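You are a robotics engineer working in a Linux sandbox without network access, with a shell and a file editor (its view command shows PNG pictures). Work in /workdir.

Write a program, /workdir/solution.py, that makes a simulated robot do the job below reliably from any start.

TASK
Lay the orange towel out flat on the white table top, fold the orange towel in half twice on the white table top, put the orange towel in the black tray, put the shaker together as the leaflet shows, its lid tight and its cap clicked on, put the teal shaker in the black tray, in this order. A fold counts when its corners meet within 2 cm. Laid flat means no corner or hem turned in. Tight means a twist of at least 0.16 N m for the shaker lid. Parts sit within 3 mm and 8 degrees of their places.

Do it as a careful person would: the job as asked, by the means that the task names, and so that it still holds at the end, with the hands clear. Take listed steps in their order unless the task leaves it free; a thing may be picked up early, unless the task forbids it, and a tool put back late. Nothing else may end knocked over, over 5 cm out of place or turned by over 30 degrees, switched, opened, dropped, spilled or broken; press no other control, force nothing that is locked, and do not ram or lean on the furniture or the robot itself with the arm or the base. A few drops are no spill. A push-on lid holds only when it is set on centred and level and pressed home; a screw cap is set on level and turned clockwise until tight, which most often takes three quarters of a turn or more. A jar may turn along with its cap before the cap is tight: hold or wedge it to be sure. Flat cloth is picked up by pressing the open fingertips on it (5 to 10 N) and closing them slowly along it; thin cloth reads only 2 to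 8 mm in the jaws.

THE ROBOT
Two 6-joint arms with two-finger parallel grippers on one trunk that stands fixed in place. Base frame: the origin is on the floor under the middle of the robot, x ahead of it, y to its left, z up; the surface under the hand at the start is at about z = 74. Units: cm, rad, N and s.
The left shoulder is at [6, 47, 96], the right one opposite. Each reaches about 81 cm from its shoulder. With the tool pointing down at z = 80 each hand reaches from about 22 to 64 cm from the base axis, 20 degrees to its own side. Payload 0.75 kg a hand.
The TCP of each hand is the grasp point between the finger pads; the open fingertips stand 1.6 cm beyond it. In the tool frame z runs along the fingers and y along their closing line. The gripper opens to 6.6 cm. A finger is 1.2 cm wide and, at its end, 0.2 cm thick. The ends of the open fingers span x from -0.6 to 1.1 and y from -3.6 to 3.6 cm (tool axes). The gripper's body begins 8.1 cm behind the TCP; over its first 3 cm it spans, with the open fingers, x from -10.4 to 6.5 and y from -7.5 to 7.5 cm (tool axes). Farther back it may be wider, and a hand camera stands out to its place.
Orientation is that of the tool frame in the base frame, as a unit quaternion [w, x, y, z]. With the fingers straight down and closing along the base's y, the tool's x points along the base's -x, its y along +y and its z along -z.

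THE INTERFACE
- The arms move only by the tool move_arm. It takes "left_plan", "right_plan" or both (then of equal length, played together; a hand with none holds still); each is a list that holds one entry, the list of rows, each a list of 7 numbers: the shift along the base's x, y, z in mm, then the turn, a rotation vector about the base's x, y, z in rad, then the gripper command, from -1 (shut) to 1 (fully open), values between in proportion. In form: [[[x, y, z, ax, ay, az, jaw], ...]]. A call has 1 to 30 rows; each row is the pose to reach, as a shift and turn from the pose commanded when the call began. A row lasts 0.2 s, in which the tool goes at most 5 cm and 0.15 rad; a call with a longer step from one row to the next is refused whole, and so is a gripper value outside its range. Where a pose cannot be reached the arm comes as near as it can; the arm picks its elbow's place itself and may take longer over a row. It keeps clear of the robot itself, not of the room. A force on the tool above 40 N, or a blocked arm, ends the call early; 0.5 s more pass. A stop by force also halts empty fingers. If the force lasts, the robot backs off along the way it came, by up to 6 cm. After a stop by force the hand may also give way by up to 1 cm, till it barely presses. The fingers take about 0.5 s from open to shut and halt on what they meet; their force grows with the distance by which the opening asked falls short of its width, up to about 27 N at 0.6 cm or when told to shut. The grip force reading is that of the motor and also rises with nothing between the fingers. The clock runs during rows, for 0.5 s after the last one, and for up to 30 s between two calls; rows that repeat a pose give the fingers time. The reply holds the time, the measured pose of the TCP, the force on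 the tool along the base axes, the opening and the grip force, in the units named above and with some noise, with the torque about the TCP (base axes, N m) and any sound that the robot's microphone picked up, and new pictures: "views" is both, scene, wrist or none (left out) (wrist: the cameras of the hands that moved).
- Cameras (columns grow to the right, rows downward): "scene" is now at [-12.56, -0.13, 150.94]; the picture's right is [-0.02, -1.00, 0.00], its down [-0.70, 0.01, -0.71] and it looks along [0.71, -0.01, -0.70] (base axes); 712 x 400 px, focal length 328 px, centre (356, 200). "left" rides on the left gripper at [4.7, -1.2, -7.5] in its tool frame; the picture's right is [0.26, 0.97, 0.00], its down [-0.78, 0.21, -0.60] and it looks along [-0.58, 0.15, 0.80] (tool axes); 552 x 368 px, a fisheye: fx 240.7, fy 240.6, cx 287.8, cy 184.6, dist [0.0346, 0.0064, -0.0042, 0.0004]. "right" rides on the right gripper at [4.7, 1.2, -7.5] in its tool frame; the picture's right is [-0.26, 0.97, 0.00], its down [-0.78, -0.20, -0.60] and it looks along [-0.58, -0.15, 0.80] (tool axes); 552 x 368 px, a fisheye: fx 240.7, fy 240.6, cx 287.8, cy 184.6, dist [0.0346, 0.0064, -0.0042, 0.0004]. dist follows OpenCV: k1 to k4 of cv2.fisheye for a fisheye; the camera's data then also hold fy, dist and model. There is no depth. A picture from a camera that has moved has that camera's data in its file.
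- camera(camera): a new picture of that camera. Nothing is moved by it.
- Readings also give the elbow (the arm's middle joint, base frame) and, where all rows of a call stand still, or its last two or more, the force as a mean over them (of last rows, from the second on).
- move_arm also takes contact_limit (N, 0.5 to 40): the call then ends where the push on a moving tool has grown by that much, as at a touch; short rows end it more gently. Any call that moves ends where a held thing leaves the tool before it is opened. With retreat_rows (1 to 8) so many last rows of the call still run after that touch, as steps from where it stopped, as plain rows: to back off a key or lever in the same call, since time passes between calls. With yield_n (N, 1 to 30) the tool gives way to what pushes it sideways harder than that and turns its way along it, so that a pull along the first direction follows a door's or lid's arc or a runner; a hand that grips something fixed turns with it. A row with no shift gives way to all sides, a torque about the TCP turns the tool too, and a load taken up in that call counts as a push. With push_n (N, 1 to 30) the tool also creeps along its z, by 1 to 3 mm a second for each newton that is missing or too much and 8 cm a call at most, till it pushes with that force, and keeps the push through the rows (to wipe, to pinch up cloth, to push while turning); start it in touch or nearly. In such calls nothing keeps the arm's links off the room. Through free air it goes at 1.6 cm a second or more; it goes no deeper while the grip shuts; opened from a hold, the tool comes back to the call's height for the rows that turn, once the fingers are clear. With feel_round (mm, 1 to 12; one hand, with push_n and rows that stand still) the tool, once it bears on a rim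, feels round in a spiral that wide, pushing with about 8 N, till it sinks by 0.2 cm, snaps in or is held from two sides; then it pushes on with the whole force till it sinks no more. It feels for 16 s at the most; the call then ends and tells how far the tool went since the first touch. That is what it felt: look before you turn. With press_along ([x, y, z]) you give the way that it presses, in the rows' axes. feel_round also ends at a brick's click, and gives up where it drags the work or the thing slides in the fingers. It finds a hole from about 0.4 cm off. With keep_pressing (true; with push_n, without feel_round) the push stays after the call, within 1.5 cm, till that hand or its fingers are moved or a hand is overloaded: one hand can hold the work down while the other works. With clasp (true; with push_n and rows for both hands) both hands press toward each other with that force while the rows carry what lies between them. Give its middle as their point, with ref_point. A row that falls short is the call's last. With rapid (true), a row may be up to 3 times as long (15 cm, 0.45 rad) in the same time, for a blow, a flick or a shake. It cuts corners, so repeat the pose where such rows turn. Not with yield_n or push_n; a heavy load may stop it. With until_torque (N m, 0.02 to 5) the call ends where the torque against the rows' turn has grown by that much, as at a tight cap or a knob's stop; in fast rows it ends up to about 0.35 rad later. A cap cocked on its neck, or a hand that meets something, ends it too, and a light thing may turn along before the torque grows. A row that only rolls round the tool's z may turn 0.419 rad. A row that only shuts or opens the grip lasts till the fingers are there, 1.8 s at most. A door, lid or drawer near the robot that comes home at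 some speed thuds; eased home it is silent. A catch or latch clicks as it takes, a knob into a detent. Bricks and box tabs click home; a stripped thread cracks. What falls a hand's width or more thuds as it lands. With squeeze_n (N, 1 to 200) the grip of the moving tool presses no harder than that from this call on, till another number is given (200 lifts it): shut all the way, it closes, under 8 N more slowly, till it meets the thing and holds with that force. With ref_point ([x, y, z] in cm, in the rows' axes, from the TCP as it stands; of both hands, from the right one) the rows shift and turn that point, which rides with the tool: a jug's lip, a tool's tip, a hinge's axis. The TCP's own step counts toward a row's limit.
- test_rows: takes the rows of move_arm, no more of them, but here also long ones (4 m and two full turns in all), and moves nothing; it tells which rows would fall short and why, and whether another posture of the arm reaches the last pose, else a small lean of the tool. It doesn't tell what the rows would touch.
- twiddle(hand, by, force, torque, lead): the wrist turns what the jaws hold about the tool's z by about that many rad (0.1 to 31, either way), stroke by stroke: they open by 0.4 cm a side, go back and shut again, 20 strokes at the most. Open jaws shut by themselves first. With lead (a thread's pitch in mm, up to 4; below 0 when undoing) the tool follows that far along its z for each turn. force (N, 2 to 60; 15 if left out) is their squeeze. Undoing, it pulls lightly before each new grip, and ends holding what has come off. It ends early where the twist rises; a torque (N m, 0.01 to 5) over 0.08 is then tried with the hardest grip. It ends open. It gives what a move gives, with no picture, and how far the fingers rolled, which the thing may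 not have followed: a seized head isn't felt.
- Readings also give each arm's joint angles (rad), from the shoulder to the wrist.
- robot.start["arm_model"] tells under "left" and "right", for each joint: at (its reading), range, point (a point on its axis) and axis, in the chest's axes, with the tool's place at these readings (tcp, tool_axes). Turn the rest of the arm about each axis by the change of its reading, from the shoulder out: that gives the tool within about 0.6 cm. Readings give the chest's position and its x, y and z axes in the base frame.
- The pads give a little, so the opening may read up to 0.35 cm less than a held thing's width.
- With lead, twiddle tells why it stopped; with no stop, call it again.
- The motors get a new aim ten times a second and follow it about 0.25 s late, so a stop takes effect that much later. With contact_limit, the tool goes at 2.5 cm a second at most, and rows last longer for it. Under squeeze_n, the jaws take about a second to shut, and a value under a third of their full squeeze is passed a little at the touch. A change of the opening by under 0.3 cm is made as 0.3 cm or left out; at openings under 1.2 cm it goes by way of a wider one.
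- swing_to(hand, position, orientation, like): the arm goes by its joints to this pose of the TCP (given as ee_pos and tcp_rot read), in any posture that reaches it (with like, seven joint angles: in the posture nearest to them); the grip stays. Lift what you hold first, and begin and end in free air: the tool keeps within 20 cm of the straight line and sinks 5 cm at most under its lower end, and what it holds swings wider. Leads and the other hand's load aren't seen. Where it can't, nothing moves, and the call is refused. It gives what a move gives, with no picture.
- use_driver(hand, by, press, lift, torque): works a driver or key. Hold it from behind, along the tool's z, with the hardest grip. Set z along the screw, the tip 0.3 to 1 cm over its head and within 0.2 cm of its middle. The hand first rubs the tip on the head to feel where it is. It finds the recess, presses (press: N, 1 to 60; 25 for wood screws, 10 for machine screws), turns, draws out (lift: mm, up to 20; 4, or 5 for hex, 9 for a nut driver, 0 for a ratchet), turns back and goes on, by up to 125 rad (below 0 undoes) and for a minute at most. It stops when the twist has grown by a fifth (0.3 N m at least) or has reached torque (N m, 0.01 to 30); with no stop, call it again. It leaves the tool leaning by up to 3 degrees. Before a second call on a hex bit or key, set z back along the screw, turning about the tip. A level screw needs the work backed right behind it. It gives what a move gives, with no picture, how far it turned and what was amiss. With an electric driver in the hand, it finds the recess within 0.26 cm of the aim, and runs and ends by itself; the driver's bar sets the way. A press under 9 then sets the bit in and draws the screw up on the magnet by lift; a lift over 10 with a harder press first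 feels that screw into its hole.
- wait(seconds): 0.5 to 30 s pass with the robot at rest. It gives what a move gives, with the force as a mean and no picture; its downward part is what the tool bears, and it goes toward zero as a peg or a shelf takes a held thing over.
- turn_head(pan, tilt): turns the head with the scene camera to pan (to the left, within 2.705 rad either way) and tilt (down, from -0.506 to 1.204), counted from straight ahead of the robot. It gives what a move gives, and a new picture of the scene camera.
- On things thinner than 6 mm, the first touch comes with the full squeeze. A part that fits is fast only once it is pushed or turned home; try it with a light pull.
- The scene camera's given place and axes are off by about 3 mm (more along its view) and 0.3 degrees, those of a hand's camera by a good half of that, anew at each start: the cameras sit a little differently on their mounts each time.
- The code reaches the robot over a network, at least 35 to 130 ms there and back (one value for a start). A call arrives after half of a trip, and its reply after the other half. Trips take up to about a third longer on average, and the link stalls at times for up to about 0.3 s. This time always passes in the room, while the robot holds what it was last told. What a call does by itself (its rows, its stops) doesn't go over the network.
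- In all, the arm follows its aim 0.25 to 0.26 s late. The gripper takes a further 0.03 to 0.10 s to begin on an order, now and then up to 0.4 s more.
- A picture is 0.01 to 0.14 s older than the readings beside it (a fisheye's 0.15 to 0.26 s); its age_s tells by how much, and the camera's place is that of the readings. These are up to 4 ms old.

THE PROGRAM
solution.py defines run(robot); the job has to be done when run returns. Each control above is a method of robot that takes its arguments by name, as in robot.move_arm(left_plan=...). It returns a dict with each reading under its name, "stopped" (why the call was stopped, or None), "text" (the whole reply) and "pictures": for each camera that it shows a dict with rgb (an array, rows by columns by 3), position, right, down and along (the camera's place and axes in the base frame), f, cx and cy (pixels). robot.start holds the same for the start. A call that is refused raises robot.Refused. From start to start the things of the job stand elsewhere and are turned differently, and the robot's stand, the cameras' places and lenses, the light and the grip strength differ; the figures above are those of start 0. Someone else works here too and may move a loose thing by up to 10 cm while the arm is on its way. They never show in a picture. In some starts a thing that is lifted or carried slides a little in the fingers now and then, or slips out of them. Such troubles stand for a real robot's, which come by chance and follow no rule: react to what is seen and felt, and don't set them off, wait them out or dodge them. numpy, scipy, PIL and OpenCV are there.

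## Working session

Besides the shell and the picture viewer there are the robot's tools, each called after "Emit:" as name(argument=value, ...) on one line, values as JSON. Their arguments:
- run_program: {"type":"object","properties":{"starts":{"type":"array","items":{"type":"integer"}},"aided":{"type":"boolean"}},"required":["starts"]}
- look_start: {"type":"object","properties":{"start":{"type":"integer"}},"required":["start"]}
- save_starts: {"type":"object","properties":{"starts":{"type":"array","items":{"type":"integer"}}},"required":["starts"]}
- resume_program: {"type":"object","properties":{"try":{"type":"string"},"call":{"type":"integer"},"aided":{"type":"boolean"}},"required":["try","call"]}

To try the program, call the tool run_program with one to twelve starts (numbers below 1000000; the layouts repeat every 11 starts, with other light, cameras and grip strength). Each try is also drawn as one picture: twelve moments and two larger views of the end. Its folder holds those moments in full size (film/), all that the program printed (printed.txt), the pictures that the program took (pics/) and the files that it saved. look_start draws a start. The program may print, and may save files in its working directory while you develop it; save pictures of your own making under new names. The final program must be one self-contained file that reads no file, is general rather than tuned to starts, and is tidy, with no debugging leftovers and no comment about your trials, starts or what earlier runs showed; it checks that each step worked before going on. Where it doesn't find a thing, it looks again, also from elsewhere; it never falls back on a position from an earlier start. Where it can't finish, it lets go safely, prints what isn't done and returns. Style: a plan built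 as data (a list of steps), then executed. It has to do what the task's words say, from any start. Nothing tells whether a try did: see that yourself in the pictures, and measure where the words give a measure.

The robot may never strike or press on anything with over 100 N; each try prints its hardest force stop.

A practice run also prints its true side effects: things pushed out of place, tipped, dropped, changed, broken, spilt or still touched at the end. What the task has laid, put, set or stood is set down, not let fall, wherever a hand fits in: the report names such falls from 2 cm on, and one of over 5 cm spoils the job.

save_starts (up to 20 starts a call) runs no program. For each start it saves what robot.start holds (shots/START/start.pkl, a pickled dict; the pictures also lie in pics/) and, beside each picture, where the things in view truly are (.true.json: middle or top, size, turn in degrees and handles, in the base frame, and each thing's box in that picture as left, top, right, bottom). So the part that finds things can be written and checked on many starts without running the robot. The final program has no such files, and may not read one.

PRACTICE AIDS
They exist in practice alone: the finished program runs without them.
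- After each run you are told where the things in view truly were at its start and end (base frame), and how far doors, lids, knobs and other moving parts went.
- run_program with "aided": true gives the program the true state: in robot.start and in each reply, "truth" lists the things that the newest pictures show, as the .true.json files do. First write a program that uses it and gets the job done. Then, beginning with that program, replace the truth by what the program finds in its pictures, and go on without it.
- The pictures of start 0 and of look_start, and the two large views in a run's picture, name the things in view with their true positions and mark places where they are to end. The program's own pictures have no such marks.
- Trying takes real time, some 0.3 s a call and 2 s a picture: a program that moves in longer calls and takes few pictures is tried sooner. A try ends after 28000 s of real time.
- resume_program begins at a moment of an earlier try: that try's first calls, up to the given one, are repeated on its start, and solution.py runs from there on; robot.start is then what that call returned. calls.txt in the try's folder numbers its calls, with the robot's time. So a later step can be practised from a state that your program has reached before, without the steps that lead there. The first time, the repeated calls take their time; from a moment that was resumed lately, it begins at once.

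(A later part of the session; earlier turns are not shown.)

View /workdir/tmp/all0.png

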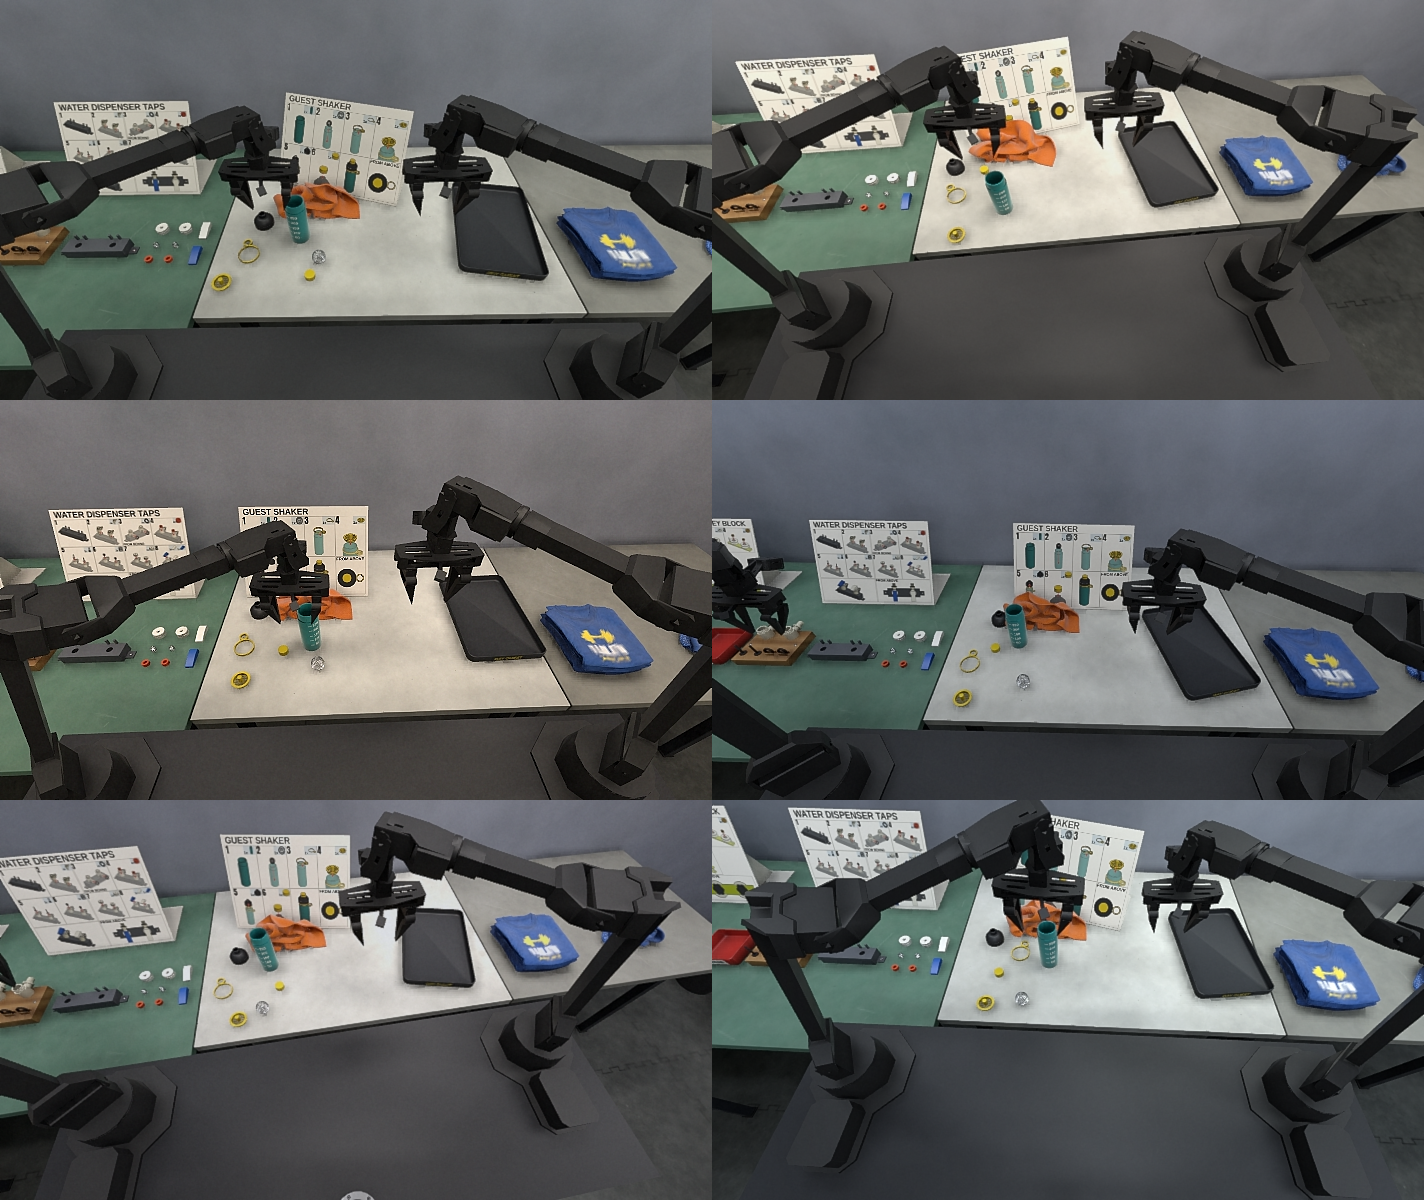

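View /workdir/tmp/all1.png

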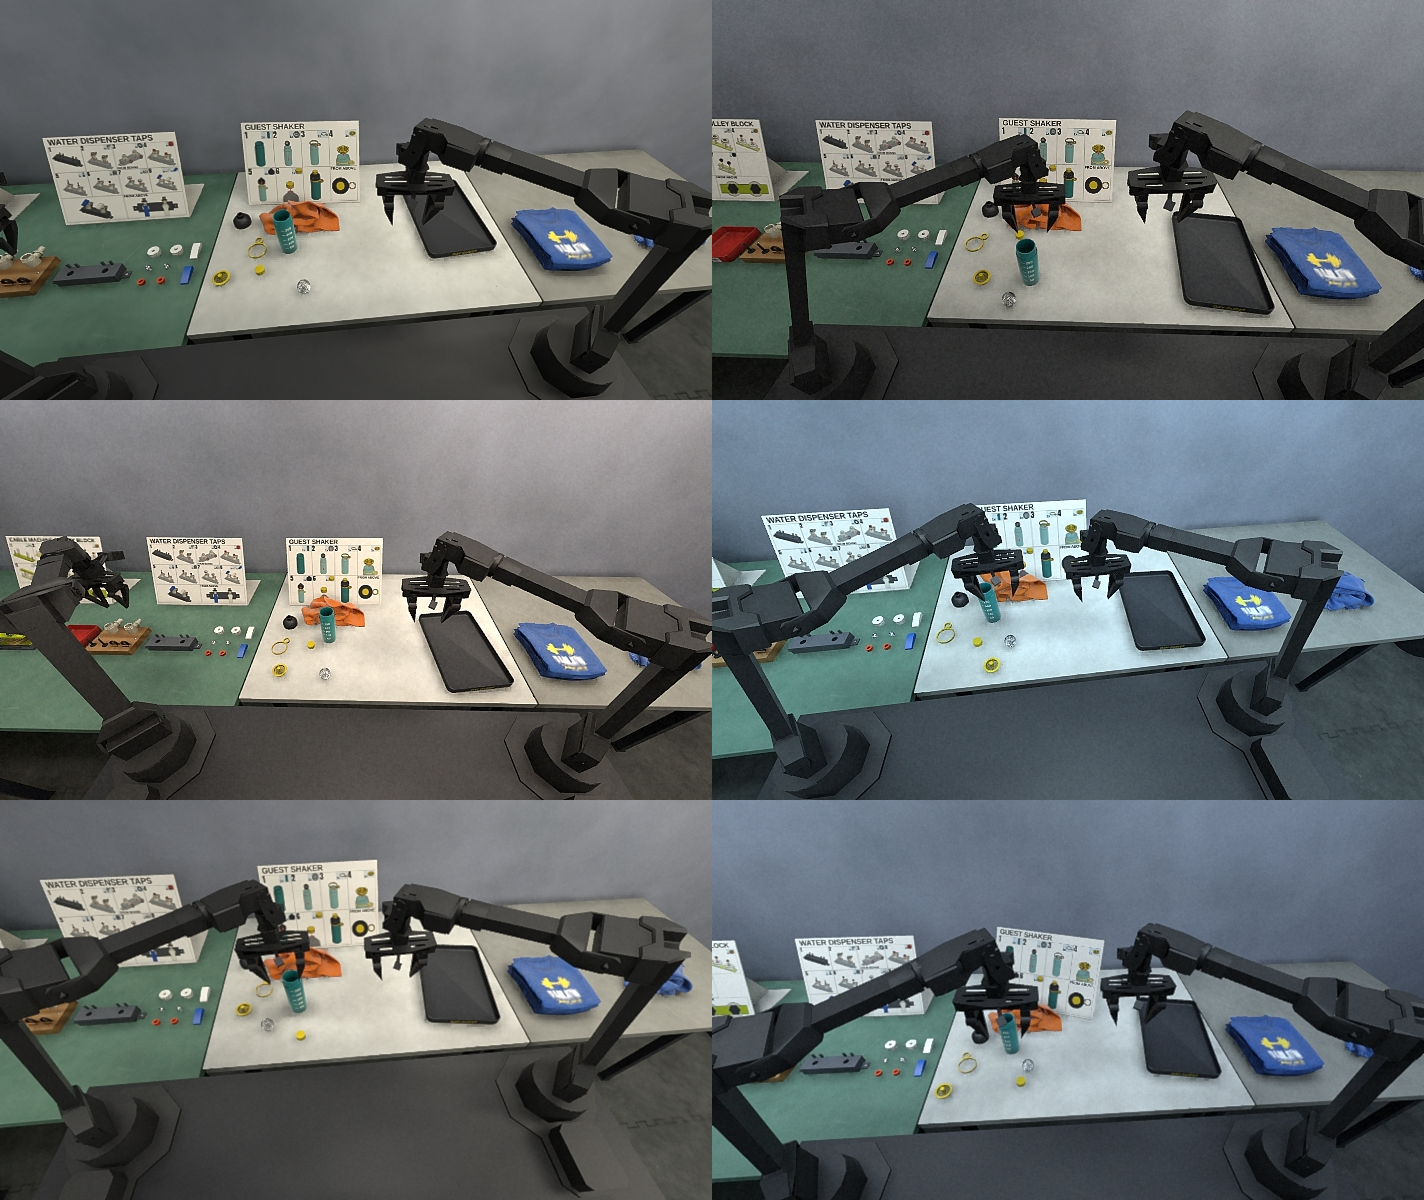

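```bash
cd /workdir; mkdir -p dev; cat > dev/base0.py <<'E'
import numpy as np, cv2, pickle, os, sys
from scipy.spatial.transform import Rotation as Rot
np.set_printoptions(precision=2, suppress=True, linewidth=160)
DOWN = np.diag([-1., 1., -1.])
def quat2R(q): return Rot.from_quat([q[1], q[2], q[3], q[0]]).as_matrix()
def R2quat(R):
    q = Rot.from_matrix(R).as_quat(); return [q[3], q[0], q[1], q[2]]
def rot(axis, deg):
    a = np.array(axis, float); return Rot.from_rotvec(a / np.linalg.norm(a) * np.radians(deg)).as_matrix()
def tool(yaw=0, lean=0, lean_dir=None):
    d = np.radians(yaw if lean_dir is None else lean_dir)
    return rot([np.sin(d), -np.cos(d), 0], lean) @ rot([0, 0, 1], yaw) @ DOWN
class Bot:
    def __init__(s, robot):
        s.r = robot; s.last = robot.start; s.log = []
        s.cmd = {h: (s.pos(h), s.R(h)) for h in ('left', 'right')}
        s.jaw = {'left': 1., 'right': 1.}
    def pos(s, h): return np.array(s.last[h + '_ee_pos'], float)
    def R(s, h): return quat2R(s.last[h + '_tcp_rot'])
    def rows(s, h, p, R, jaw, n):
        p0, R0 = s.cmd[h]
        rv = Rot.from_matrix(R @ R0.T).as_rotvec()
        return [list(map(float, [*((p - p0) * 10 * k / n), *(rv * k / n), jaw])) for k in range(1, n + 1)]
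    def go(s, h, p=None, R=None, jaw=None, step=3., hold=2, **kw):
        p0, R0 = s.cmd[h]
        p = p0 if p is None else np.array(p, float); R = R0 if R is None else R
        jaw = s.jaw[h] if jaw is None else jaw
        n = int(max(1, np.ceil(np.linalg.norm(p - p0) / step), np.ceil(Rot.from_matrix(R @ R0.T).magnitude() / .13)))
        rows = s.rows(h, p, R, jaw, n); rows += [rows[-1]] * min(hold, 30 - n)
        s.last = s.r.move_arm(**{h + '_plan': [rows]}, **kw)
        s.cmd[h] = (p, R); s.jaw[h] = jaw
        s.log.append(s.last)
        print(h, 'cmd', p, 'got', s.pos(h), 'ang', np.degrees(Rot.from_matrix(s.R(h) @ R.T).as_rotvec()), 'F', s.last[h + '_ft_force'], 'open', s.last[h+'_opening'], s.last['stopped'])
        return s.last
    def save(s): pickle.dump(s.log, open('log.pkl', 'wb'))
E
cat dev/base0.py > solution.py; cat >> solution.py <<'E'
def run(robot):
    b = Bot(robot)
    print(os.getcwd(), os.listdir('.'), [a for a in dir(robot) if not a.startswith('_')])
    r = b.go('right', [35,-35,105], tool(0))
    print(r['text']); print(r.keys())
    r = b.go('left', [55,14,103], tool(0, 40), views='both')
    print(r['text'])
    b.go('left', [66,16,101], tool(0, 40), views='wrist')
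    b.go('left', [66,8,101], tool(-15, 40), views='wrist')
    b.go('left', [69,18,96], tool(0, 35), views='wrist')
    b.go('left', [67,8,94], tool(-20, 35), views='wrist')
    b.go('left', [60,12,95], tool(-20, 10), views='wrist')
    b.go('left', [45,28,98], tool(0, -10), views='wrist')
    b.go('left', [46,28,86], tool(0, -10), views='wrist')
    b.go('left', [36,33,82], tool(0, -10), views='wrist')
    b.go('left', [36,33,100], tool(0, 0))
    b.go('left', [30,55,105], tool(0, 0), views='scene')
    r = robot.turn_head(pan=0.0, tilt=0.85); print(r['text']); b.log.append(r)
    r = robot.camera(camera='left'); print(r['text']); print(r.keys())
    r = robot.test_rows(left_plan=[[[300,-600,-250,0,0,0,1]]]); print(r)
    b.save()
E
```

```text
(no output)
```

Emit:
run_program(starts=[0], aided=true)

```text
start 0: the program ran to its end; ended at 25 s after 15 calls; force stops 0; side effects: none; picture: runs/003_start0/film.png
truly, at the start (base frame, cm): orange towel middle [62.5, 12.7, 76.5], its own corners [[65.9, 21.6, 74.3], [59.9, 7.1, 74.3], [56.5, -2.1, 74.3], [67.2, 23.5, 74.3]], 24% lying open; white table top top [59.5, -9.0, 74.0], turned -90.0 degrees; black tray top [52.1, -42.5, 74.4], turned -99.0 degrees; teal shaker middle [49.6, 15.8, 81.5], turned -106.0 degrees; whisk ball middle [41.0, 9.6, 75.8], turned -88.0 degrees; yellow strainer middle [34.0, 34.8, 75.1], turned -79.0 degrees; carry ring middle [44.3, 30.1, 74.4], turned 16.0 degrees; shaker lid middle [54.9, 27.5, 76.3], turned 87.0 degrees; spout cap middle [35.7, 11.7, 74.8], turned 89.0 degrees; blue tap lever middle [42.7, 44.7, 74.8], turned -90.0 degrees; white tap lever middle [51.7, 44.7, 74.8], turned -90.0 degrees; orange seal cup middle [41.5, 51.8, 74.6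], turned -90.0 degrees; coil spring middle [46.5, 51.7, 74.7], turned -90.0 degrees; screw bonnet middle [52.5, 50.8, 74.8], turned 90.0 degrees
truly, at the end (base frame, cm): orange towel middle [62.5, 12.7, 76.5], its own corners [[65.9, 21.6, 74.3], [59.9, 7.1, 74.3], [56.5, -2.1, 74.3], [67.2, 23.5, 74.3]], 24% lying open; white table top top [59.5, -9.0, 74.0], turned -90.0 degrees; black tray top [52.1, -42.5, 74.4], turned -99.0 degrees; teal shaker middle [49.6, 15.8, 81.5], turned -106.0 degrees; whisk ball middle [41.0, 9.6, 75.8], turned -88.0 degrees; yellow strainer middle [34.0, 34.8, 75.1], turned -79.0 degrees; carry ring middle [44.3, 30.1, 74.4], turned 16.0 degrees; shaker lid middle [54.9, 27.5, 76.3], turned 87.0 degrees; spout cap middle [35.7, 11.7, 74.8], turned 89.0 degrees; orange seal cup middle [41.5, 57.3, 74.6], turned -90.0 degrees; orange seal cup middle [41.5, 51.8, 74.6], turned -90.0 degrees; coil spring middle [46.5, 57.2, 74.7], turned -90.0 degrees; coil spring middle [46.5, 51.7, 74.7], turned -90.0 degrees; blue tap lever middle [42.7, 44.7, 74.8], turned -90.0 degrees; screw bonnet middle [52.5, 57.8, 74.8], turned 90.0 degrees; black tray middle [52.1, -42.5, 75.4], turned -99.0 degrees
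1 is at the shoulder); short by 15.0 cm and 0.0 rad; no clear posture reaches the last pose from here)', 'left hand would fall short': 'row 1 (row 1: joint 2 at its end (1 is at the shoulder); short by 15.0 cm and 0.0 rad; no clear posture reaches the last pose from here)', 'truth': [{'name': 'orange towel', 'centre': [62.5, 12.7, 76.5], 'corners': [[56.5, -2.1, 74.3], [61.9, -1.9, 74.8], [68.7, 22.5, 74.3], [58.1, 23.6, 75.3]], 'top_z': 82.8, 'own_corners': [[65.9, 21.6, 74.3], [59.9, 7.1, 74.3], [56.5, -2.1, 74.3], [67.2, 23.5, 74.3]], 'lies_open': 0.24}, {'name': 'white table top', 'top': [59.5, -9.0, 74.0], 'size': [95.2, 68.0], 'yaw': -90.0}, {'name': 'black tray', 'top': [52.1, -42.5, 74.4], 'size': [22.4, 34.4], 'yaw': -99.0}, {'name': 'teal shaker', 'centre': [49.6, 15.8, 81.5], 'size': [5.7, 5.7, 15.0], 'yaw': -106.0, 'tilt': 0, 'foot_top_z': [74.0, 89.0]}, {'name': 'whisk ball', 'centre': [41.0, 9.6, 75.8], 'size': [3.8, 3.8, 3.6], 'yaw': -88.0, 'tilt': 0, 'foot_top_z': [74.0, 77.6]}, {'name': 'yellow strainer', 'centre': [34.0, 34.8, 75.1], 'size': [5.1, 5.1, 2.2], 'yaw': -79.0, 'tilt': 0, 'foot_top_z': [74.0, 76.2]}, {'name': 'carry ring', 'centre': [44.3, 30.1, 74.4], 'size': [8.3, 5.9, 0.8], 'yaw': 16.0, 'tilt': 0, 'foot_top_z': [74.0, 74.8]}, {'name': 'shaker lid', 'centre': [54.9, 27.5, 76.3], 'size': [6.0, 6.0, 4.7], 'yaw': 87.0, 'tilt': 0, 'foot_top_z': [74.0, 78.7]}, {'name': 'spout cap', 'centre': [35.7, 11.7, 74.8], 'size': [2.9, 2.9, 1.6], 'yaw': 89.0, 'tilt': 0, 'foot_top_z': [74.0, 75.6]}, {'name': 'orange seal cup', 'centre': [41.5, 57.3, 74.6], 'size': [1.9, 1.9, 1.2], 'yaw': -90.0, 'tilt': 0, 'foot_top_z': [74.0, 75.2]}, {'name': 'orange seal cup', 'centre': [41.5, 51.8, 74.6], 'size': [1.9, 1.9, 1.2], 'yaw': -90.0, 'tilt': 0, 'foot_top_z': [74.0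, 75.2]}, {'name': 'coil spring', 'centre': [46.5, 57.2, 74.7], 'size': [1.4, 1.4, 1.4], 'yaw': -90.0, 'tilt': 0, 'foot_top_z': [74.0, 75.4]}, {'name': 'coil spring', 'centre': [46.5, 51.7, 74.7], 'size': [1.4, 1.4, 1.4], 'yaw': -90.0, 'tilt': 0, 'foot_top_z': [74.0, 75.4]}, {'name': 'blue tap lever', 'centre': [42.7, 44.7, 74.8], 'size': [2.2, 5.7, 1.6], 'yaw': -90.0, 'tilt': 0, 'foot_top_z': [74.0, 75.7]}, {'name': 'screw bonnet', 'centre': [52.5, 57.8, 74.8], 'size': [3.4, 3.4, 1.7], 'yaw': 90.0, 'tilt': 0, 'foot_top_z': [74.0, 75.7]}, {'name': 'black tray', 'centre': [52.1, -42.5, 75.4], 'size': [23.0, 35.0, 2.8], 'yaw': -99.0, 'tilt': 0, 'foot_top_z': [74.0, 76.8]}], 'pictures': {}}
```

```bash
cd /workdir; ls runs/003_start0 runs/003_start0/pics; cut -c1-400 runs/003_start0/printed.txt | head -90; cat runs/003_start0/calls.txt | cut -c1-200
```

```text
runs/003_start0:
calls.txt
film
film.png
log.pkl
pics
printed.txt
solution.py

runs/003_start0/pics:
000_left.json
000_left.png
000_right.json
000_right.png
000_scene.json
000_scene.png
002_left.json
002_left.png
002_scene.json
002_scene.png
003_left.json
003_left.png
004_left.json
004_left.png
005_left.json
005_left.png
006_left.json
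006_left.png
008_left.json
008_left.png
009_left.json
009_left.png
010_left.json
010_left.png
012_left.json
012_left.png
014_scene.json
014_scene.png
015_scene.json
015_scene.png
016_left.json
016_left.png
/workdir/runs/003_start0 ['.link', 'solution.py', 'printed.txt', 'pics'] ['Refused', 'start']
right cmd [ 35. -35. 105.] got [ 35.08 -34.84 105.15] ang [0.34 0.34 0.11] F [4.6, 3.5, 2.3] open 6.61 None
time: 2.4
left_ee_pos: [37.43, 18.47, 100.87]
left_tcp_rot: [-0.009, 0.002, 1.0, 0.008]
left_ft_force: [1.6, -1.8, 0.4]
left_mean force: [1.13, -1.18, 0.54]
left_moment: [0.07, -0.01, 0.0]
left_opening: 6.61
left_grip_force: 0.0
left_joint angles: [0.737, 0.244, 0.0, 1.421, 0.0, 1.499, 0.733]
left_elbow: [15.7, 38.22, 123.7]
right_ee_pos: [35.08, -34.84, 105.15]
right_tcp_rot: [-0.003, -0.001, 1.0, 0.003]
right_ft_force: [4.6, 3.5, 2.3]
right_mean force: [5.93, 3.34, 2.08]
right_moment: [-0.06, -0.03, -0.1]
right_opening: 6.61
right_grip_force: 0.1
right_joint angles: [0.391, -0.143, 0.0, 1.761, 0.009, 1.529, 0.389]
right_elbow: [7.5, -46.4, 126.49]
right joints allow a turn about the tool's z of: [2.618, -3.316]
chest position: [0.01, 0.01, 96.01]
chest axes: [[1.0, 0.0, 0.0], [0.0, 1.0, 0.0], [0.0, 0.0, 1.0]]
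head pan, tilt: [-0.016, 0.782]
dict_keys(['stopped', 'text', 'time', 'left_ee_pos', 'left_tcp_rot', 'left_ft_force', 'left_mean force', 'left_moment', 'left_opening', 'left_grip_force', 'left_joint angles', 'left_elbow', 'right_ee_pos', 'right_tcp_rot', 'right_ft_force', 'right_mean force', 'right_moment', 'right_opening', 'right_grip_force', 'right_joint angles', 'right_elbow', "right joints allow a turn about the tool's z of"
left cmd [ 55.  14. 103.] got [ 54.62  13.99 102.47] ang [ 0.35  0.74 -0.97] F [-9.0, 8.5, -2.8] open 6.61 None
time: 4.7
left_ee_pos: [54.62, 13.99, 102.47]
left_tcp_rot: [0.336, 0.009, 0.942, 0.0]
left_ft_force: [-9.0, 8.5, -2.8]
left_mean force: [-9.3, 8.02, -2.75]
left_moment: [0.06, 0.17, -0.01]
left_opening: 6.61
left_grip_force: 0.0
left_joint angles: [0.74, 0.468, 0.0, 1.176, -0.52, 1.016, 0.89]
left_elbow: [19.92, 34.3, 120.11]
right_ee_pos: [35.07, -34.85, 105.15]
right_tcp_rot: [-0.003, -0.001, 1.0, 0.003]
right_ft_force: [4.1, 3.5, 1.5]
right_mean force: [4.79, 3.18, 1.66]
right_moment: [-0.09, 0.0, -0.11]
right_opening: 6.61
right_grip_force: 0.0
right_joint angles: [0.391, -0.143, 0.0, 1.761, 0.009, 1.529, 0.389]
right_elbow: [7.5, -46.4, 126.49]
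left joints allow a turn about the tool's z of: [3.84, -2.094]
chest position: [0.01, 0.01, 96.01]
chest axes: [[1.0, 0.0, 0.0], [0.0, 1.0, 0.0], [0.0, 0.0, 1.0]]
head pan, tilt: [-0.016, 0.782]
left cmd [ 66.  16. 101.] got [ 65.96  15.96 100.39] ang [-0.1   0.38 -0.4 ] F [-4.7, 2.9, 0.0] open 6.61 None
left cmd [ 66.   8. 101.] got [ 65.88  13.3  100.6 ] ang [-0.65  0.06  9.76] F [1.5, -1.1, 2.0] open 6.61 None
left cmd [69. 18. 96.] got [68.67 23.47 94.67] ang [1.16 0.93 8.91] F [-7.9, 3.6, -2.4] open 6.61 None
left cmd [67.  8. 94.] got [66.59 13.5  93.08] ang [0.82 0.39 9.64] F [-6.7, 4.3, 1.2] open 6.61 None
left cmd [60. 12. 95.] got [62.94 15.33 92.96] ang [ -0.4  -11.96   8.65] F [-4.3, 2.2, -2.3] open 6.61 None
left cmd [45. 28. 98.] got [48.2  31.24 96.81] ang [  6.93 -12.27   6.66] F [11.0, -4.0, 0.4] open 6.61 None
left cmd [46. 28. 86.] got [49.01 31.16 85.89] ang [  6.26 -13.08   6.84] F [3.1, -0.6, 3.0] open 6.61 None
left cmd [36. 33. 82.] got [38.9  36.35 81.31] ang [  6.7  -12.27   6.69] F [7.3, -3.2, -3.9] open 6.61 None
left cmd [ 36.  33. 100.] got [38.83 36.74 98.84] ang [  5.63 -11.38   8.51] F [0.4, 0.0, -4.4] open 6.61 None
left cmd [ 30.  55. 105.] got [ 33.02  58.19 104.08] ang [  4.25 -11.72   8.16] F [-0.4, -2.0, -5.0] open 6.61 None
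time: 24.5
left_ee_pos: [33.03, 58.2, 104.11]
left_tcp_rot: [0.102, -0.071, 0.992, 0.037]
left_ft_force: [1.0, -1.1, -4.4]
left_moment: [0.08, -0.07, 0.14]
left_opening: 6.61
left_grip_force: 0.0
left_joint angles: [-0.389, -0.358, 0.0, 2.014, -0.007, 1.267, -0.246]
left_elbow: [1.41, 45.12, 126.19]
right_ee_pos: [34.97, -34.93, 105.16]
right_tcp_rot: [-0.004, 0.0, 1.0, 0.003]
right_ft_force: [2.3, 1.8, 0.0]
right_moment: [-0.04, 0.0, -0.09]
right_opening: 6.61
right_grip_force: 0.0
right_joint angles: [0.389, -0.147, 0.0, 1.765, 0.009, 1.529, 0.387]
right_elbow: [7.38, -46.39, 126.48]
chest position: [0.01, 0.01, 96.01]
chest axes: [[1.0, 0.0, 0.0], [0.0, 1.0, 0.0], [0.0, 0.0, 1.0]]
head pan, tilt: [0.0, 0.848]
taken
dict_keys(['stopped', 'text', 'taken', 'truth', 'pictures'])
{'stopped': None, 'text': 'left hand would fall short: row 1 (row 1: joint 2 at its end (1 is at the shoulder); short by 15.0 cm and 0.0 rad; no clear posture reaches the last pose from here)', 'left hand would fall short': 'row 1 (row 1: joint 2 at its end (1 is at the shoulder); short by 15.0 cm and 0.0 rad; no clear posture reaches the last pose from here)', 'truth': [{'name': 'orange towel', '
1 2.4 s move_arm
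2 4.7 s move_arm
3 6.5 s move_arm
4 7.7 s move_arm
5 9.4 s move_arm
6 11.2 s move_arm
7 12.3 s move_arm
8 15.0 s move_arm
9 16.9 s move_arm
10 18.7 s move_arm
11 20.9 s move_arm
12 23.4 s move_arm
13 24.5 s turn_head
14 24.6 s camera
15 24.6 s test_rows
```

View /workdir/runs/003_start0/film.png

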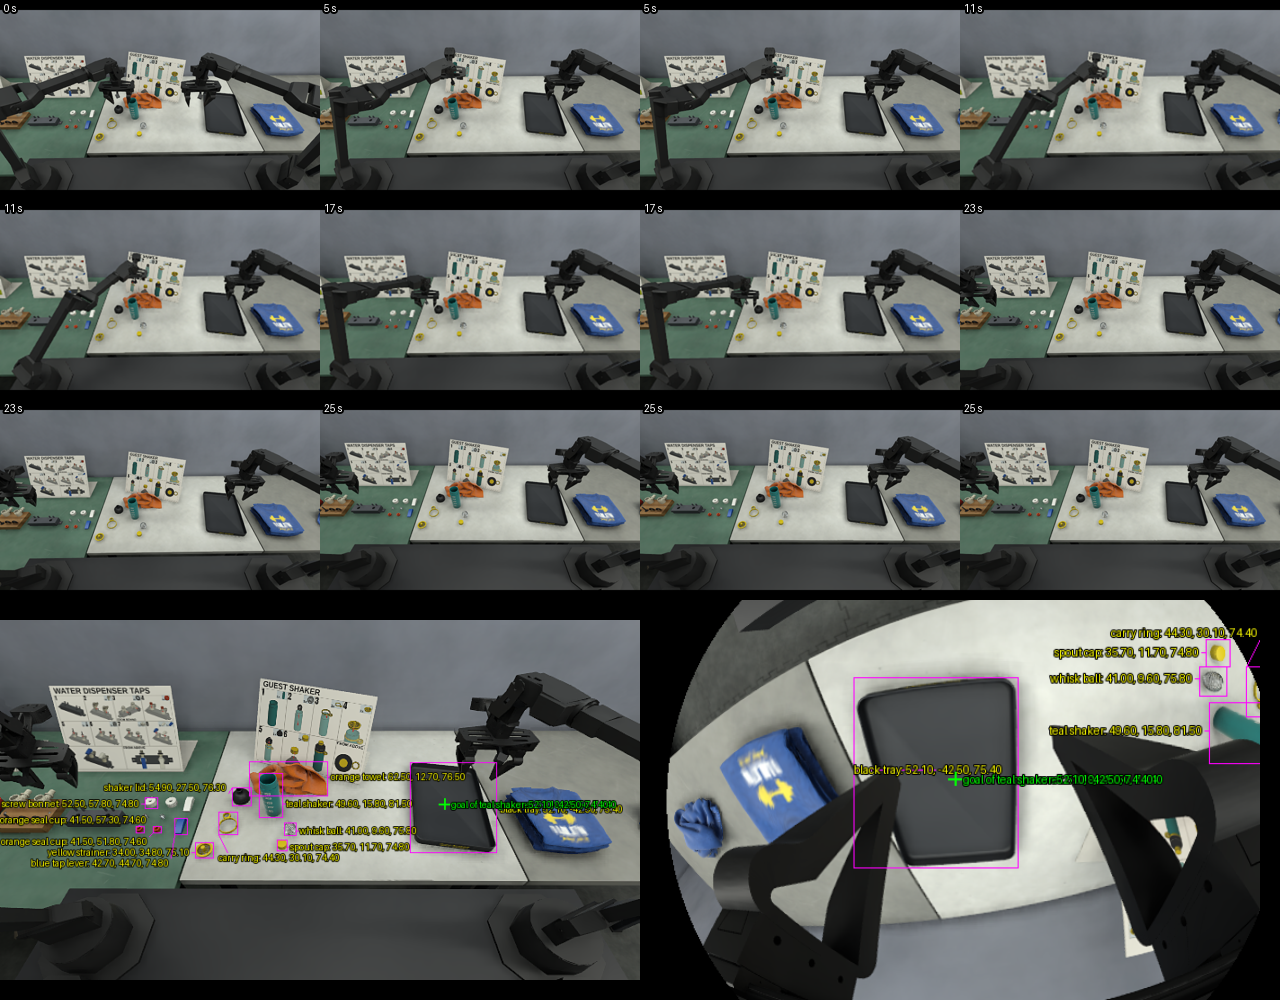

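```bash
cd /workdir; cat > dev/mos.py <<'E'
import sys,cv2,numpy as np,glob
# usage: mos.py out cols scale rot180 files...
out,cols,sc,r=sys.argv[1],int(sys.argv[2]),float(sys.argv[3]),int(sys.argv[4])
ims=[]
for f in sys.argv[5:]:
    crop=None
    if ':' in f: f,c=f.split(':'); crop=list(map(int,c.split(',')))
    im=cv2.imread(f)
    if crop: im=im[crop[1]:crop[3],crop[0]:crop[2]]
    if r and 'scene' not in f: im=im[::-1,::-1]
    im=cv2.resize(im,None,fx=sc,fy=sc,interpolation=cv2.INTER_CUBIC if sc>1 else cv2.INTER_AREA)
    cv2.putText(im,f.split('/')[-1][:-4],(2,12),0,0.45,(255,0,255),1)
    ims.append(im)
H=max(i.shape[0] for i in ims);W=max(i.shape[1] for i in ims)
rows=(len(ims)+cols-1)//cols
M=np.zeros((rows*H,cols*W,3),np.uint8)
for k,i in enumerate(ims): M[k//cols*H:k//cols*H+i.shape[0],k%cols*W:k%cols*W+i.shape[1]]=i
cv2.imwrite(out,M)
E
P=runs/003_start0/pics; python3 dev/mos.py tmp/a.png 2 1.5 1 $P/003_left.png $P/004_left.png $P/005_left.png $P/006_left.png;  python3 dev/mos.py tmp/b.png 2 1.5 1 $P/008_left.png $P/009_left.png $P/010_left.png $P/012_left.png
```

```text
(no output)
```

View /workdir/tmp/a.png

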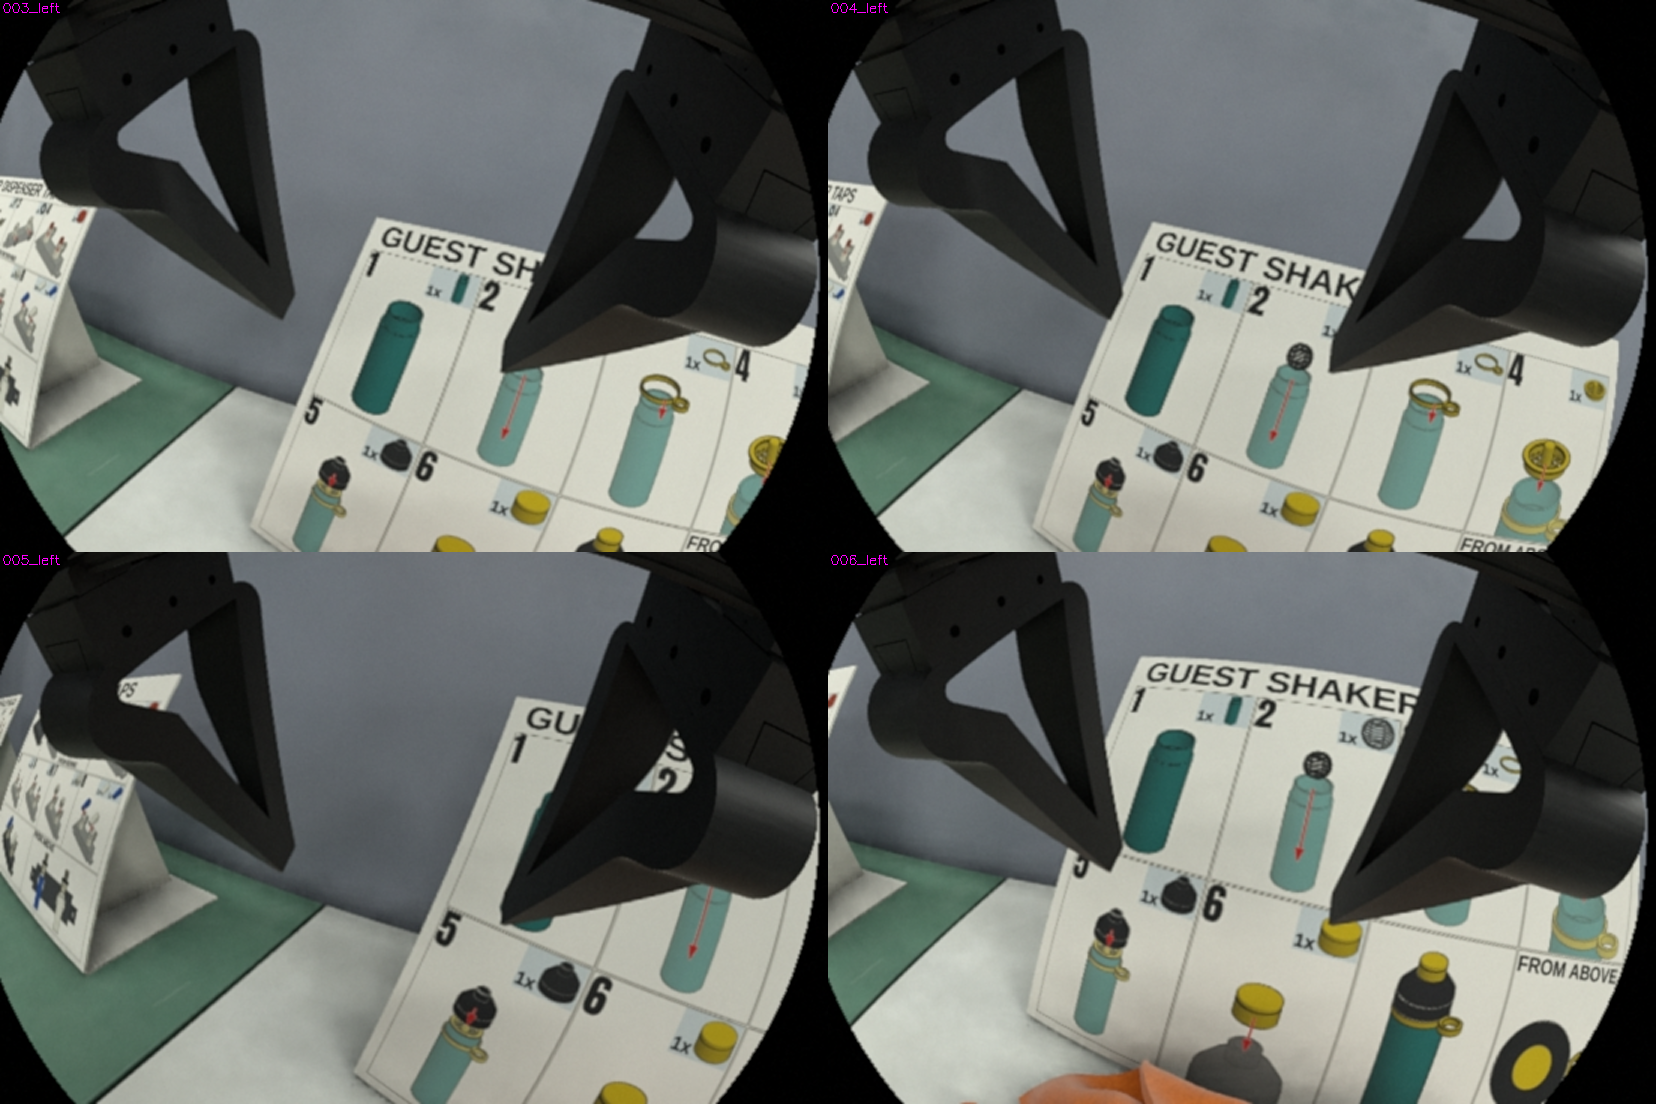

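View /workdir/tmp/b.png

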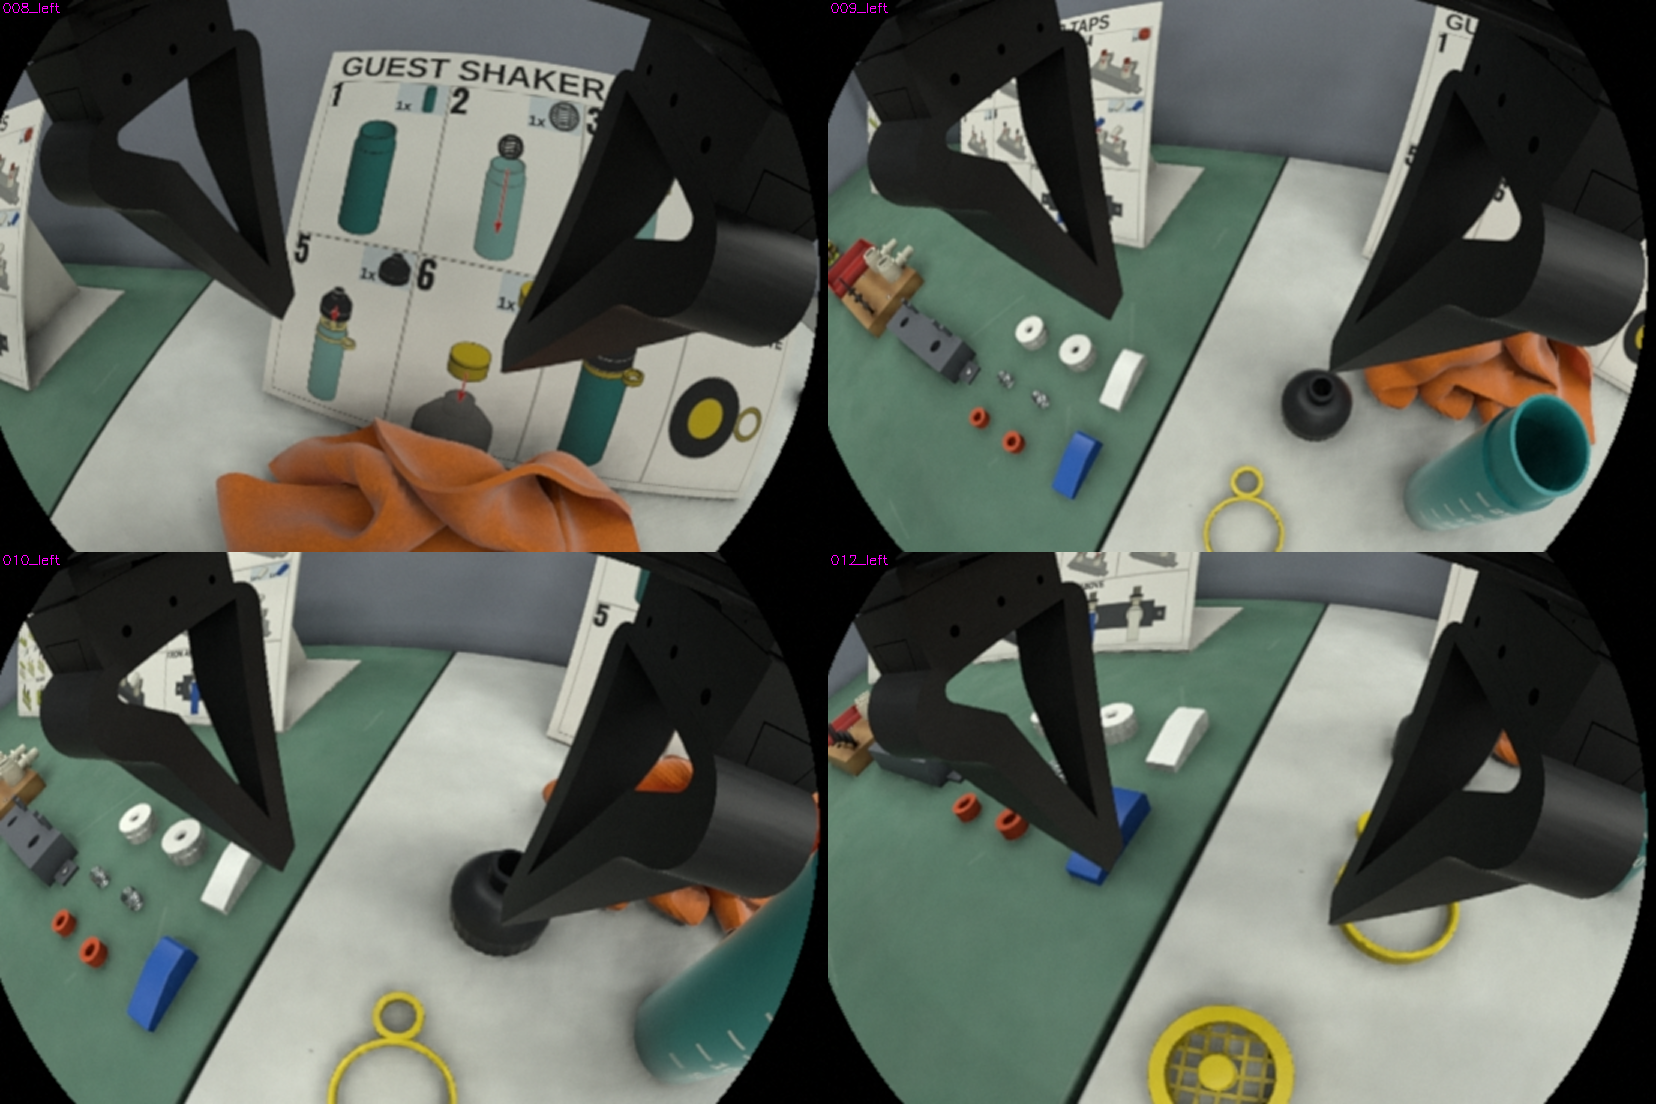

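```bash
cd /workdir; cat > dev/cam0.py <<'E'
import numpy as np, cv2, json, pickle
from scipy.spatial.transform import Rotation as Rot
from scipy.optimize import least_squares
np.set_printoptions(precision=2, suppress=True, linewidth=160)
def proj(c, P, dR=None, dp=0):
    R=np.array([c['right'],c['down'],c['along']]).T
    if dR is not None: R=dR@R
    q=(np.atleast_2d(P)-np.array(c['position'])-dp)@R
    if c.get('model')=='fisheye':
        r=np.hypot(q[:,0],q[:,1]); th=np.arctan2(r,q[:,2]); k=c['dist']
        td=th*(1+k[0]*th**2+k[1]*th**4+k[2]*th**6+k[3]*th**8)
        return np.c_[c['f']*td*q[:,0]/r+c['cx'],c['fy']*td*q[:,1]/r+c['cy']]
    return np.c_[c['f']*q[:,0]/q[:,2]+c['cx'],c['f']*q[:,1]/q[:,2]+c['cy']]
E
cat > tmp/e1.py <<'E'
import sys; sys.path.insert(0,'dev')
from cam0 import *
for s in range(20):
    d=pickle.load(open(f'shots/{s}/start.pkl','rb'))
    for cn in ['scene','left','right']:
        c=d['pictures'][cn]
        T=[t for t in json.load(open(f'shots/{s}/pics/000_{cn}.true.json'))['things'] if 'box' in t and t['name'] in ('whisk ball','spout cap','yellow strainer','carry ring','orange seal cup','screw bonnet','blue tap lever')]
        T=[t for t in T if t['box'][0]>2 and t['box'][1]>2 and t['box'][2]<c['rgb'].shape[1]-3]
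        if len(T)<3: continue
        P=np.array([t['centre'] for t in T]); uv=np.array([[(t['box'][0]+t['box'][2])/2,(t['box'][1]+t['box'][3])/2] for t in T])
        f=lambda x:(proj(c,P,Rot.from_rotvec(np.radians(x)).as_matrix())-uv).ravel()
        r=least_squares(f,np.zeros(3),loss='soft_l1')
        print(s,cn,len(T),'raw',np.median(f(np.zeros(3)).reshape(-1,2),0),'rot',r.x,'res',np.round(np.median(abs(r.fun)),2), c['f'],c['cx'],c['cy'])
E
python3 tmp/e1.py
```

```text
0 scene 7 raw [-1.62  0.02] rot [ 0.1  -0.05  0.25] res 0.17 328.0 356.0 200.0
0 left 7 raw [-2.9   4.23] rot [-0.09 -0.44 -1.52] res 0.89 240.7 287.8 184.6
0 right 4 raw [ 6.3  -9.65] rot [1.55 2.31 0.74] res 0.69 240.7 287.8 184.6
1 scene 4 raw [-0.15 -1.33] rot [-0.06 -0.32  0.13] res 0.4 288.4 356.0 200.0
1 left 4 raw [5.63 3.95] rot [ 0.77 -1.22  1.88] res 0.56 240.7 287.8 184.6
1 right 3 raw [-10.29   8.04] rot [ -6.84 -10.08   8.54] res 1.43 240.7 287.8 184.6
2 scene 5 raw [1.53 2.39] rot [-0.02  0.49 -0.42] res 0.13 316.4 356.0 200.0
2 left 5 raw [-2.28  4.99] rot [ 0.51 -0.13 -1.99] res 0.74 240.7 287.8 184.6
2 right 5 raw [ 19.93 -20.28] rot [3.4  2.53 4.49] res 0.92 240.7 287.8 184.6
3 scene 8 raw [-0.64 -1.32] rot [-0.02 -0.31  0.21] res 0.17 301.8 356.0 200.0
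3 left 5 raw [ 13.71 -10.12] rot [2.56 2.83 0.55] res 0.17 240.7 287.8 184.6
3 right 4 raw [13.79  7.21] rot [ 3.07 -0.85 -0.5 ] res 0.29 240.7 287.8 184.6
4 scene 8 raw [0.29 0.23] rot [ 0.08  0.15 -0.19] res 0.19 281.7 356.0 200.0
4 left 7 raw [-10.38   0.65] rot [-2.22 -0.27 -0.39] res 0.67 240.7 287.8 184.6
4 right 4 raw [ 1.69 -0.13] rot [0.42 0.04 0.02] res 1.11 240.7 287.8 184.6
5 scene 4 raw [0.12 0.38] rot [ 0.66  0.32 -1.02] res 0.28 300.1 356.0 200.0
5 left 4 raw [ 2.31 14.26] rot [ 2.09 -2.44 -2.3 ] res 0.39 240.7 287.8 184.6
6 scene 8 raw [ 0.04 -1.96] rot [-0.17 -0.45  0.2 ] res 0.2 296.7 356.0 200.0
6 left 6 raw [ 7.62 -3.45] rot [0.99 1.75 1.26] res 0.82 240.7 287.8 184.6
6 right 4 raw [12.43  3.53] rot [ 3.93  3.05 -3.29] res 0.35 240.7 287.8 184.6
7 scene 5 raw [ 0.23 -2.47] rot [ 0.41 -0.19 -0.64] res 0.37 300.9 356.0 200.0
7 left 5 raw [ 12.84 -11.23] rot [0.82 2.17 4.24] res 1.43 240.7 287.8 184.6
7 right 3 raw [-0.1   6.72] rot [-0.59 -2.88  0.96] res 0.88 240.7 287.8 184.6
8 scene 6 raw [-0.63 -0.88] rot [-0.1  -0.31  0.4 ] res 0.32 245.3 356.0 200.0
8 left 4 raw [-13.63  -2.7 ] rot [-2.02 -1.86 -3.17] res 1.29 240.7 287.8 184.6
8 right 4 raw [-2.35  4.17] rot [ 0.44  1.74 -3.11] res 0.09 240.7 287.8 184.6
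9 scene 4 raw [ 0.95 -0.8 ] rot [-0.06 -0.09 -0.23] res 0.18 269.9 356.0 200.0
9 left 4 raw [-5.44 -7.67] rot [-2.18  1.02  1.23] res 1.48 240.7 287.8 184.6
9 right 3 raw [ 2.8 -8.3] rot [0.74 1.89 0.45] res 0.67 240.7 287.8 184.6
10 scene 5 raw [ 0.18 -0.71] rot [-0.07 -0.13  0.02] res 0.21 281.7 356.0 200.0
10 left 4 raw [ -2.19 -18.58] rot [-2.33  3.61  1.2 ] res 0.75 240.7 287.8 184.6
11 scene 4 raw [-0.45 -1.9 ] rot [ 0.29 -0.28 -0.33] res 0.25 274.2 356.0 200.0
11 left 4 raw [-3.36  0.4 ] rot [-0.25 -0.02 -1.25] res 0.49 240.7 287.8 184.6
11 right 4 raw [ 6.69 -9.67] rot [1.59 2.25 0.9 ] res 0.59 240.7 287.8 184.6
12 scene 4 raw [-1.37  1.07] rot [0.06 0.02 0.37] res 0.42 275.8 356.0 200.0
12 left 4 raw [5.96 2.75] rot [ 0.8  -1.07  1.97] res 0.37 240.7 287.8 184.6
13 scene 4 raw [-0.94 -1.1 ] rot [ 0.25 -0.2  -0.07] res 0.14 279.4 356.0 200.0
13 left 4 raw [-1.22  2.08] rot [ 0.37 -0.17 -1.3 ] res 0.49 240.7 287.8 184.6
13 right 4 raw [ 20.2 -23.1] rot [3.8  3.42 4.46] res 0.73 240.7 287.8 184.6
14 scene 5 raw [ 0.31 -0.5 ] rot [-0.03 -0.09 -0.08] res 0.17 266.7 356.0 200.0
14 left 5 raw [ 2.88 12.  ] rot [ 1.25 -2.79  0.66] res 0.23 240.7 287.8 184.6
14 right 5 raw [15.06 10.69] rot [ 3.18 -1.69 -0.61] res 0.2 240.7 287.8 184.6
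15 scene 9 raw [-1.3   1.63] rot [0.06 0.14 0.29] res 0.31 278.4 356.0 200.0
15 left 7 raw [-7.97  1.8 ] rot [-1.6  -0.47 -0.19] res 0.72 240.7 287.8 184.6
15 right 3 raw [ 2.41 -2.72] rot [ 0.79  1.12 -0.34] res 0.29 240.7 287.8 184.6
16 scene 4 raw [ 0.79 -1.77] rot [ 0.44 -0.   -1.04] res 0.29 287.7 356.0 200.0
16 left 4 raw [ 2.65 13.68] rot [ 2.27 -2.31 -2.47] res 0.47 240.7 287.8 184.6
16 right 3 raw [-7.98  2.52] rot [-1.64 -0.38 -0.59] res 0.88 240.7 287.8 184.6
17 scene 9 raw [ 1.27 -2.32] rot [-0.17 -0.45 -0.1 ] res 0.23 282.5 356.0 200.0
17 left 6 raw [ 6.78 -3.84] rot [0.88 1.61 1.1 ] res 0.54 240.7 287.8 184.6
17 right 3 raw [14.26 10.82] rot [ 3.85  1.86 -3.87] res 0.26 240.7 287.8 184.6
18 scene 5 raw [-0.05 -0.62] rot [ 0.17 -0.03 -0.24] res 0.12 256.1 356.0 200.0
18 left 5 raw [ 14.92 -12.87] rot [1.29 2.92 3.92] res 0.58 240.7 287.8 184.6
19 scene 5 raw [ 0.07 -0.47] rot [ 0.16  0.02 -0.34] res 0.23 243.3 356.0 200.0
19 left 5 raw [-4.28 -1.79] rot [ 0.22  2.24 -3.83] res 0.5 240.7 287.8 184.6
19 right 4 raw [-2.52  3.47] rot [ 0.32  1.6  -2.81] res 0.41 240.7 287.8 184.6
```

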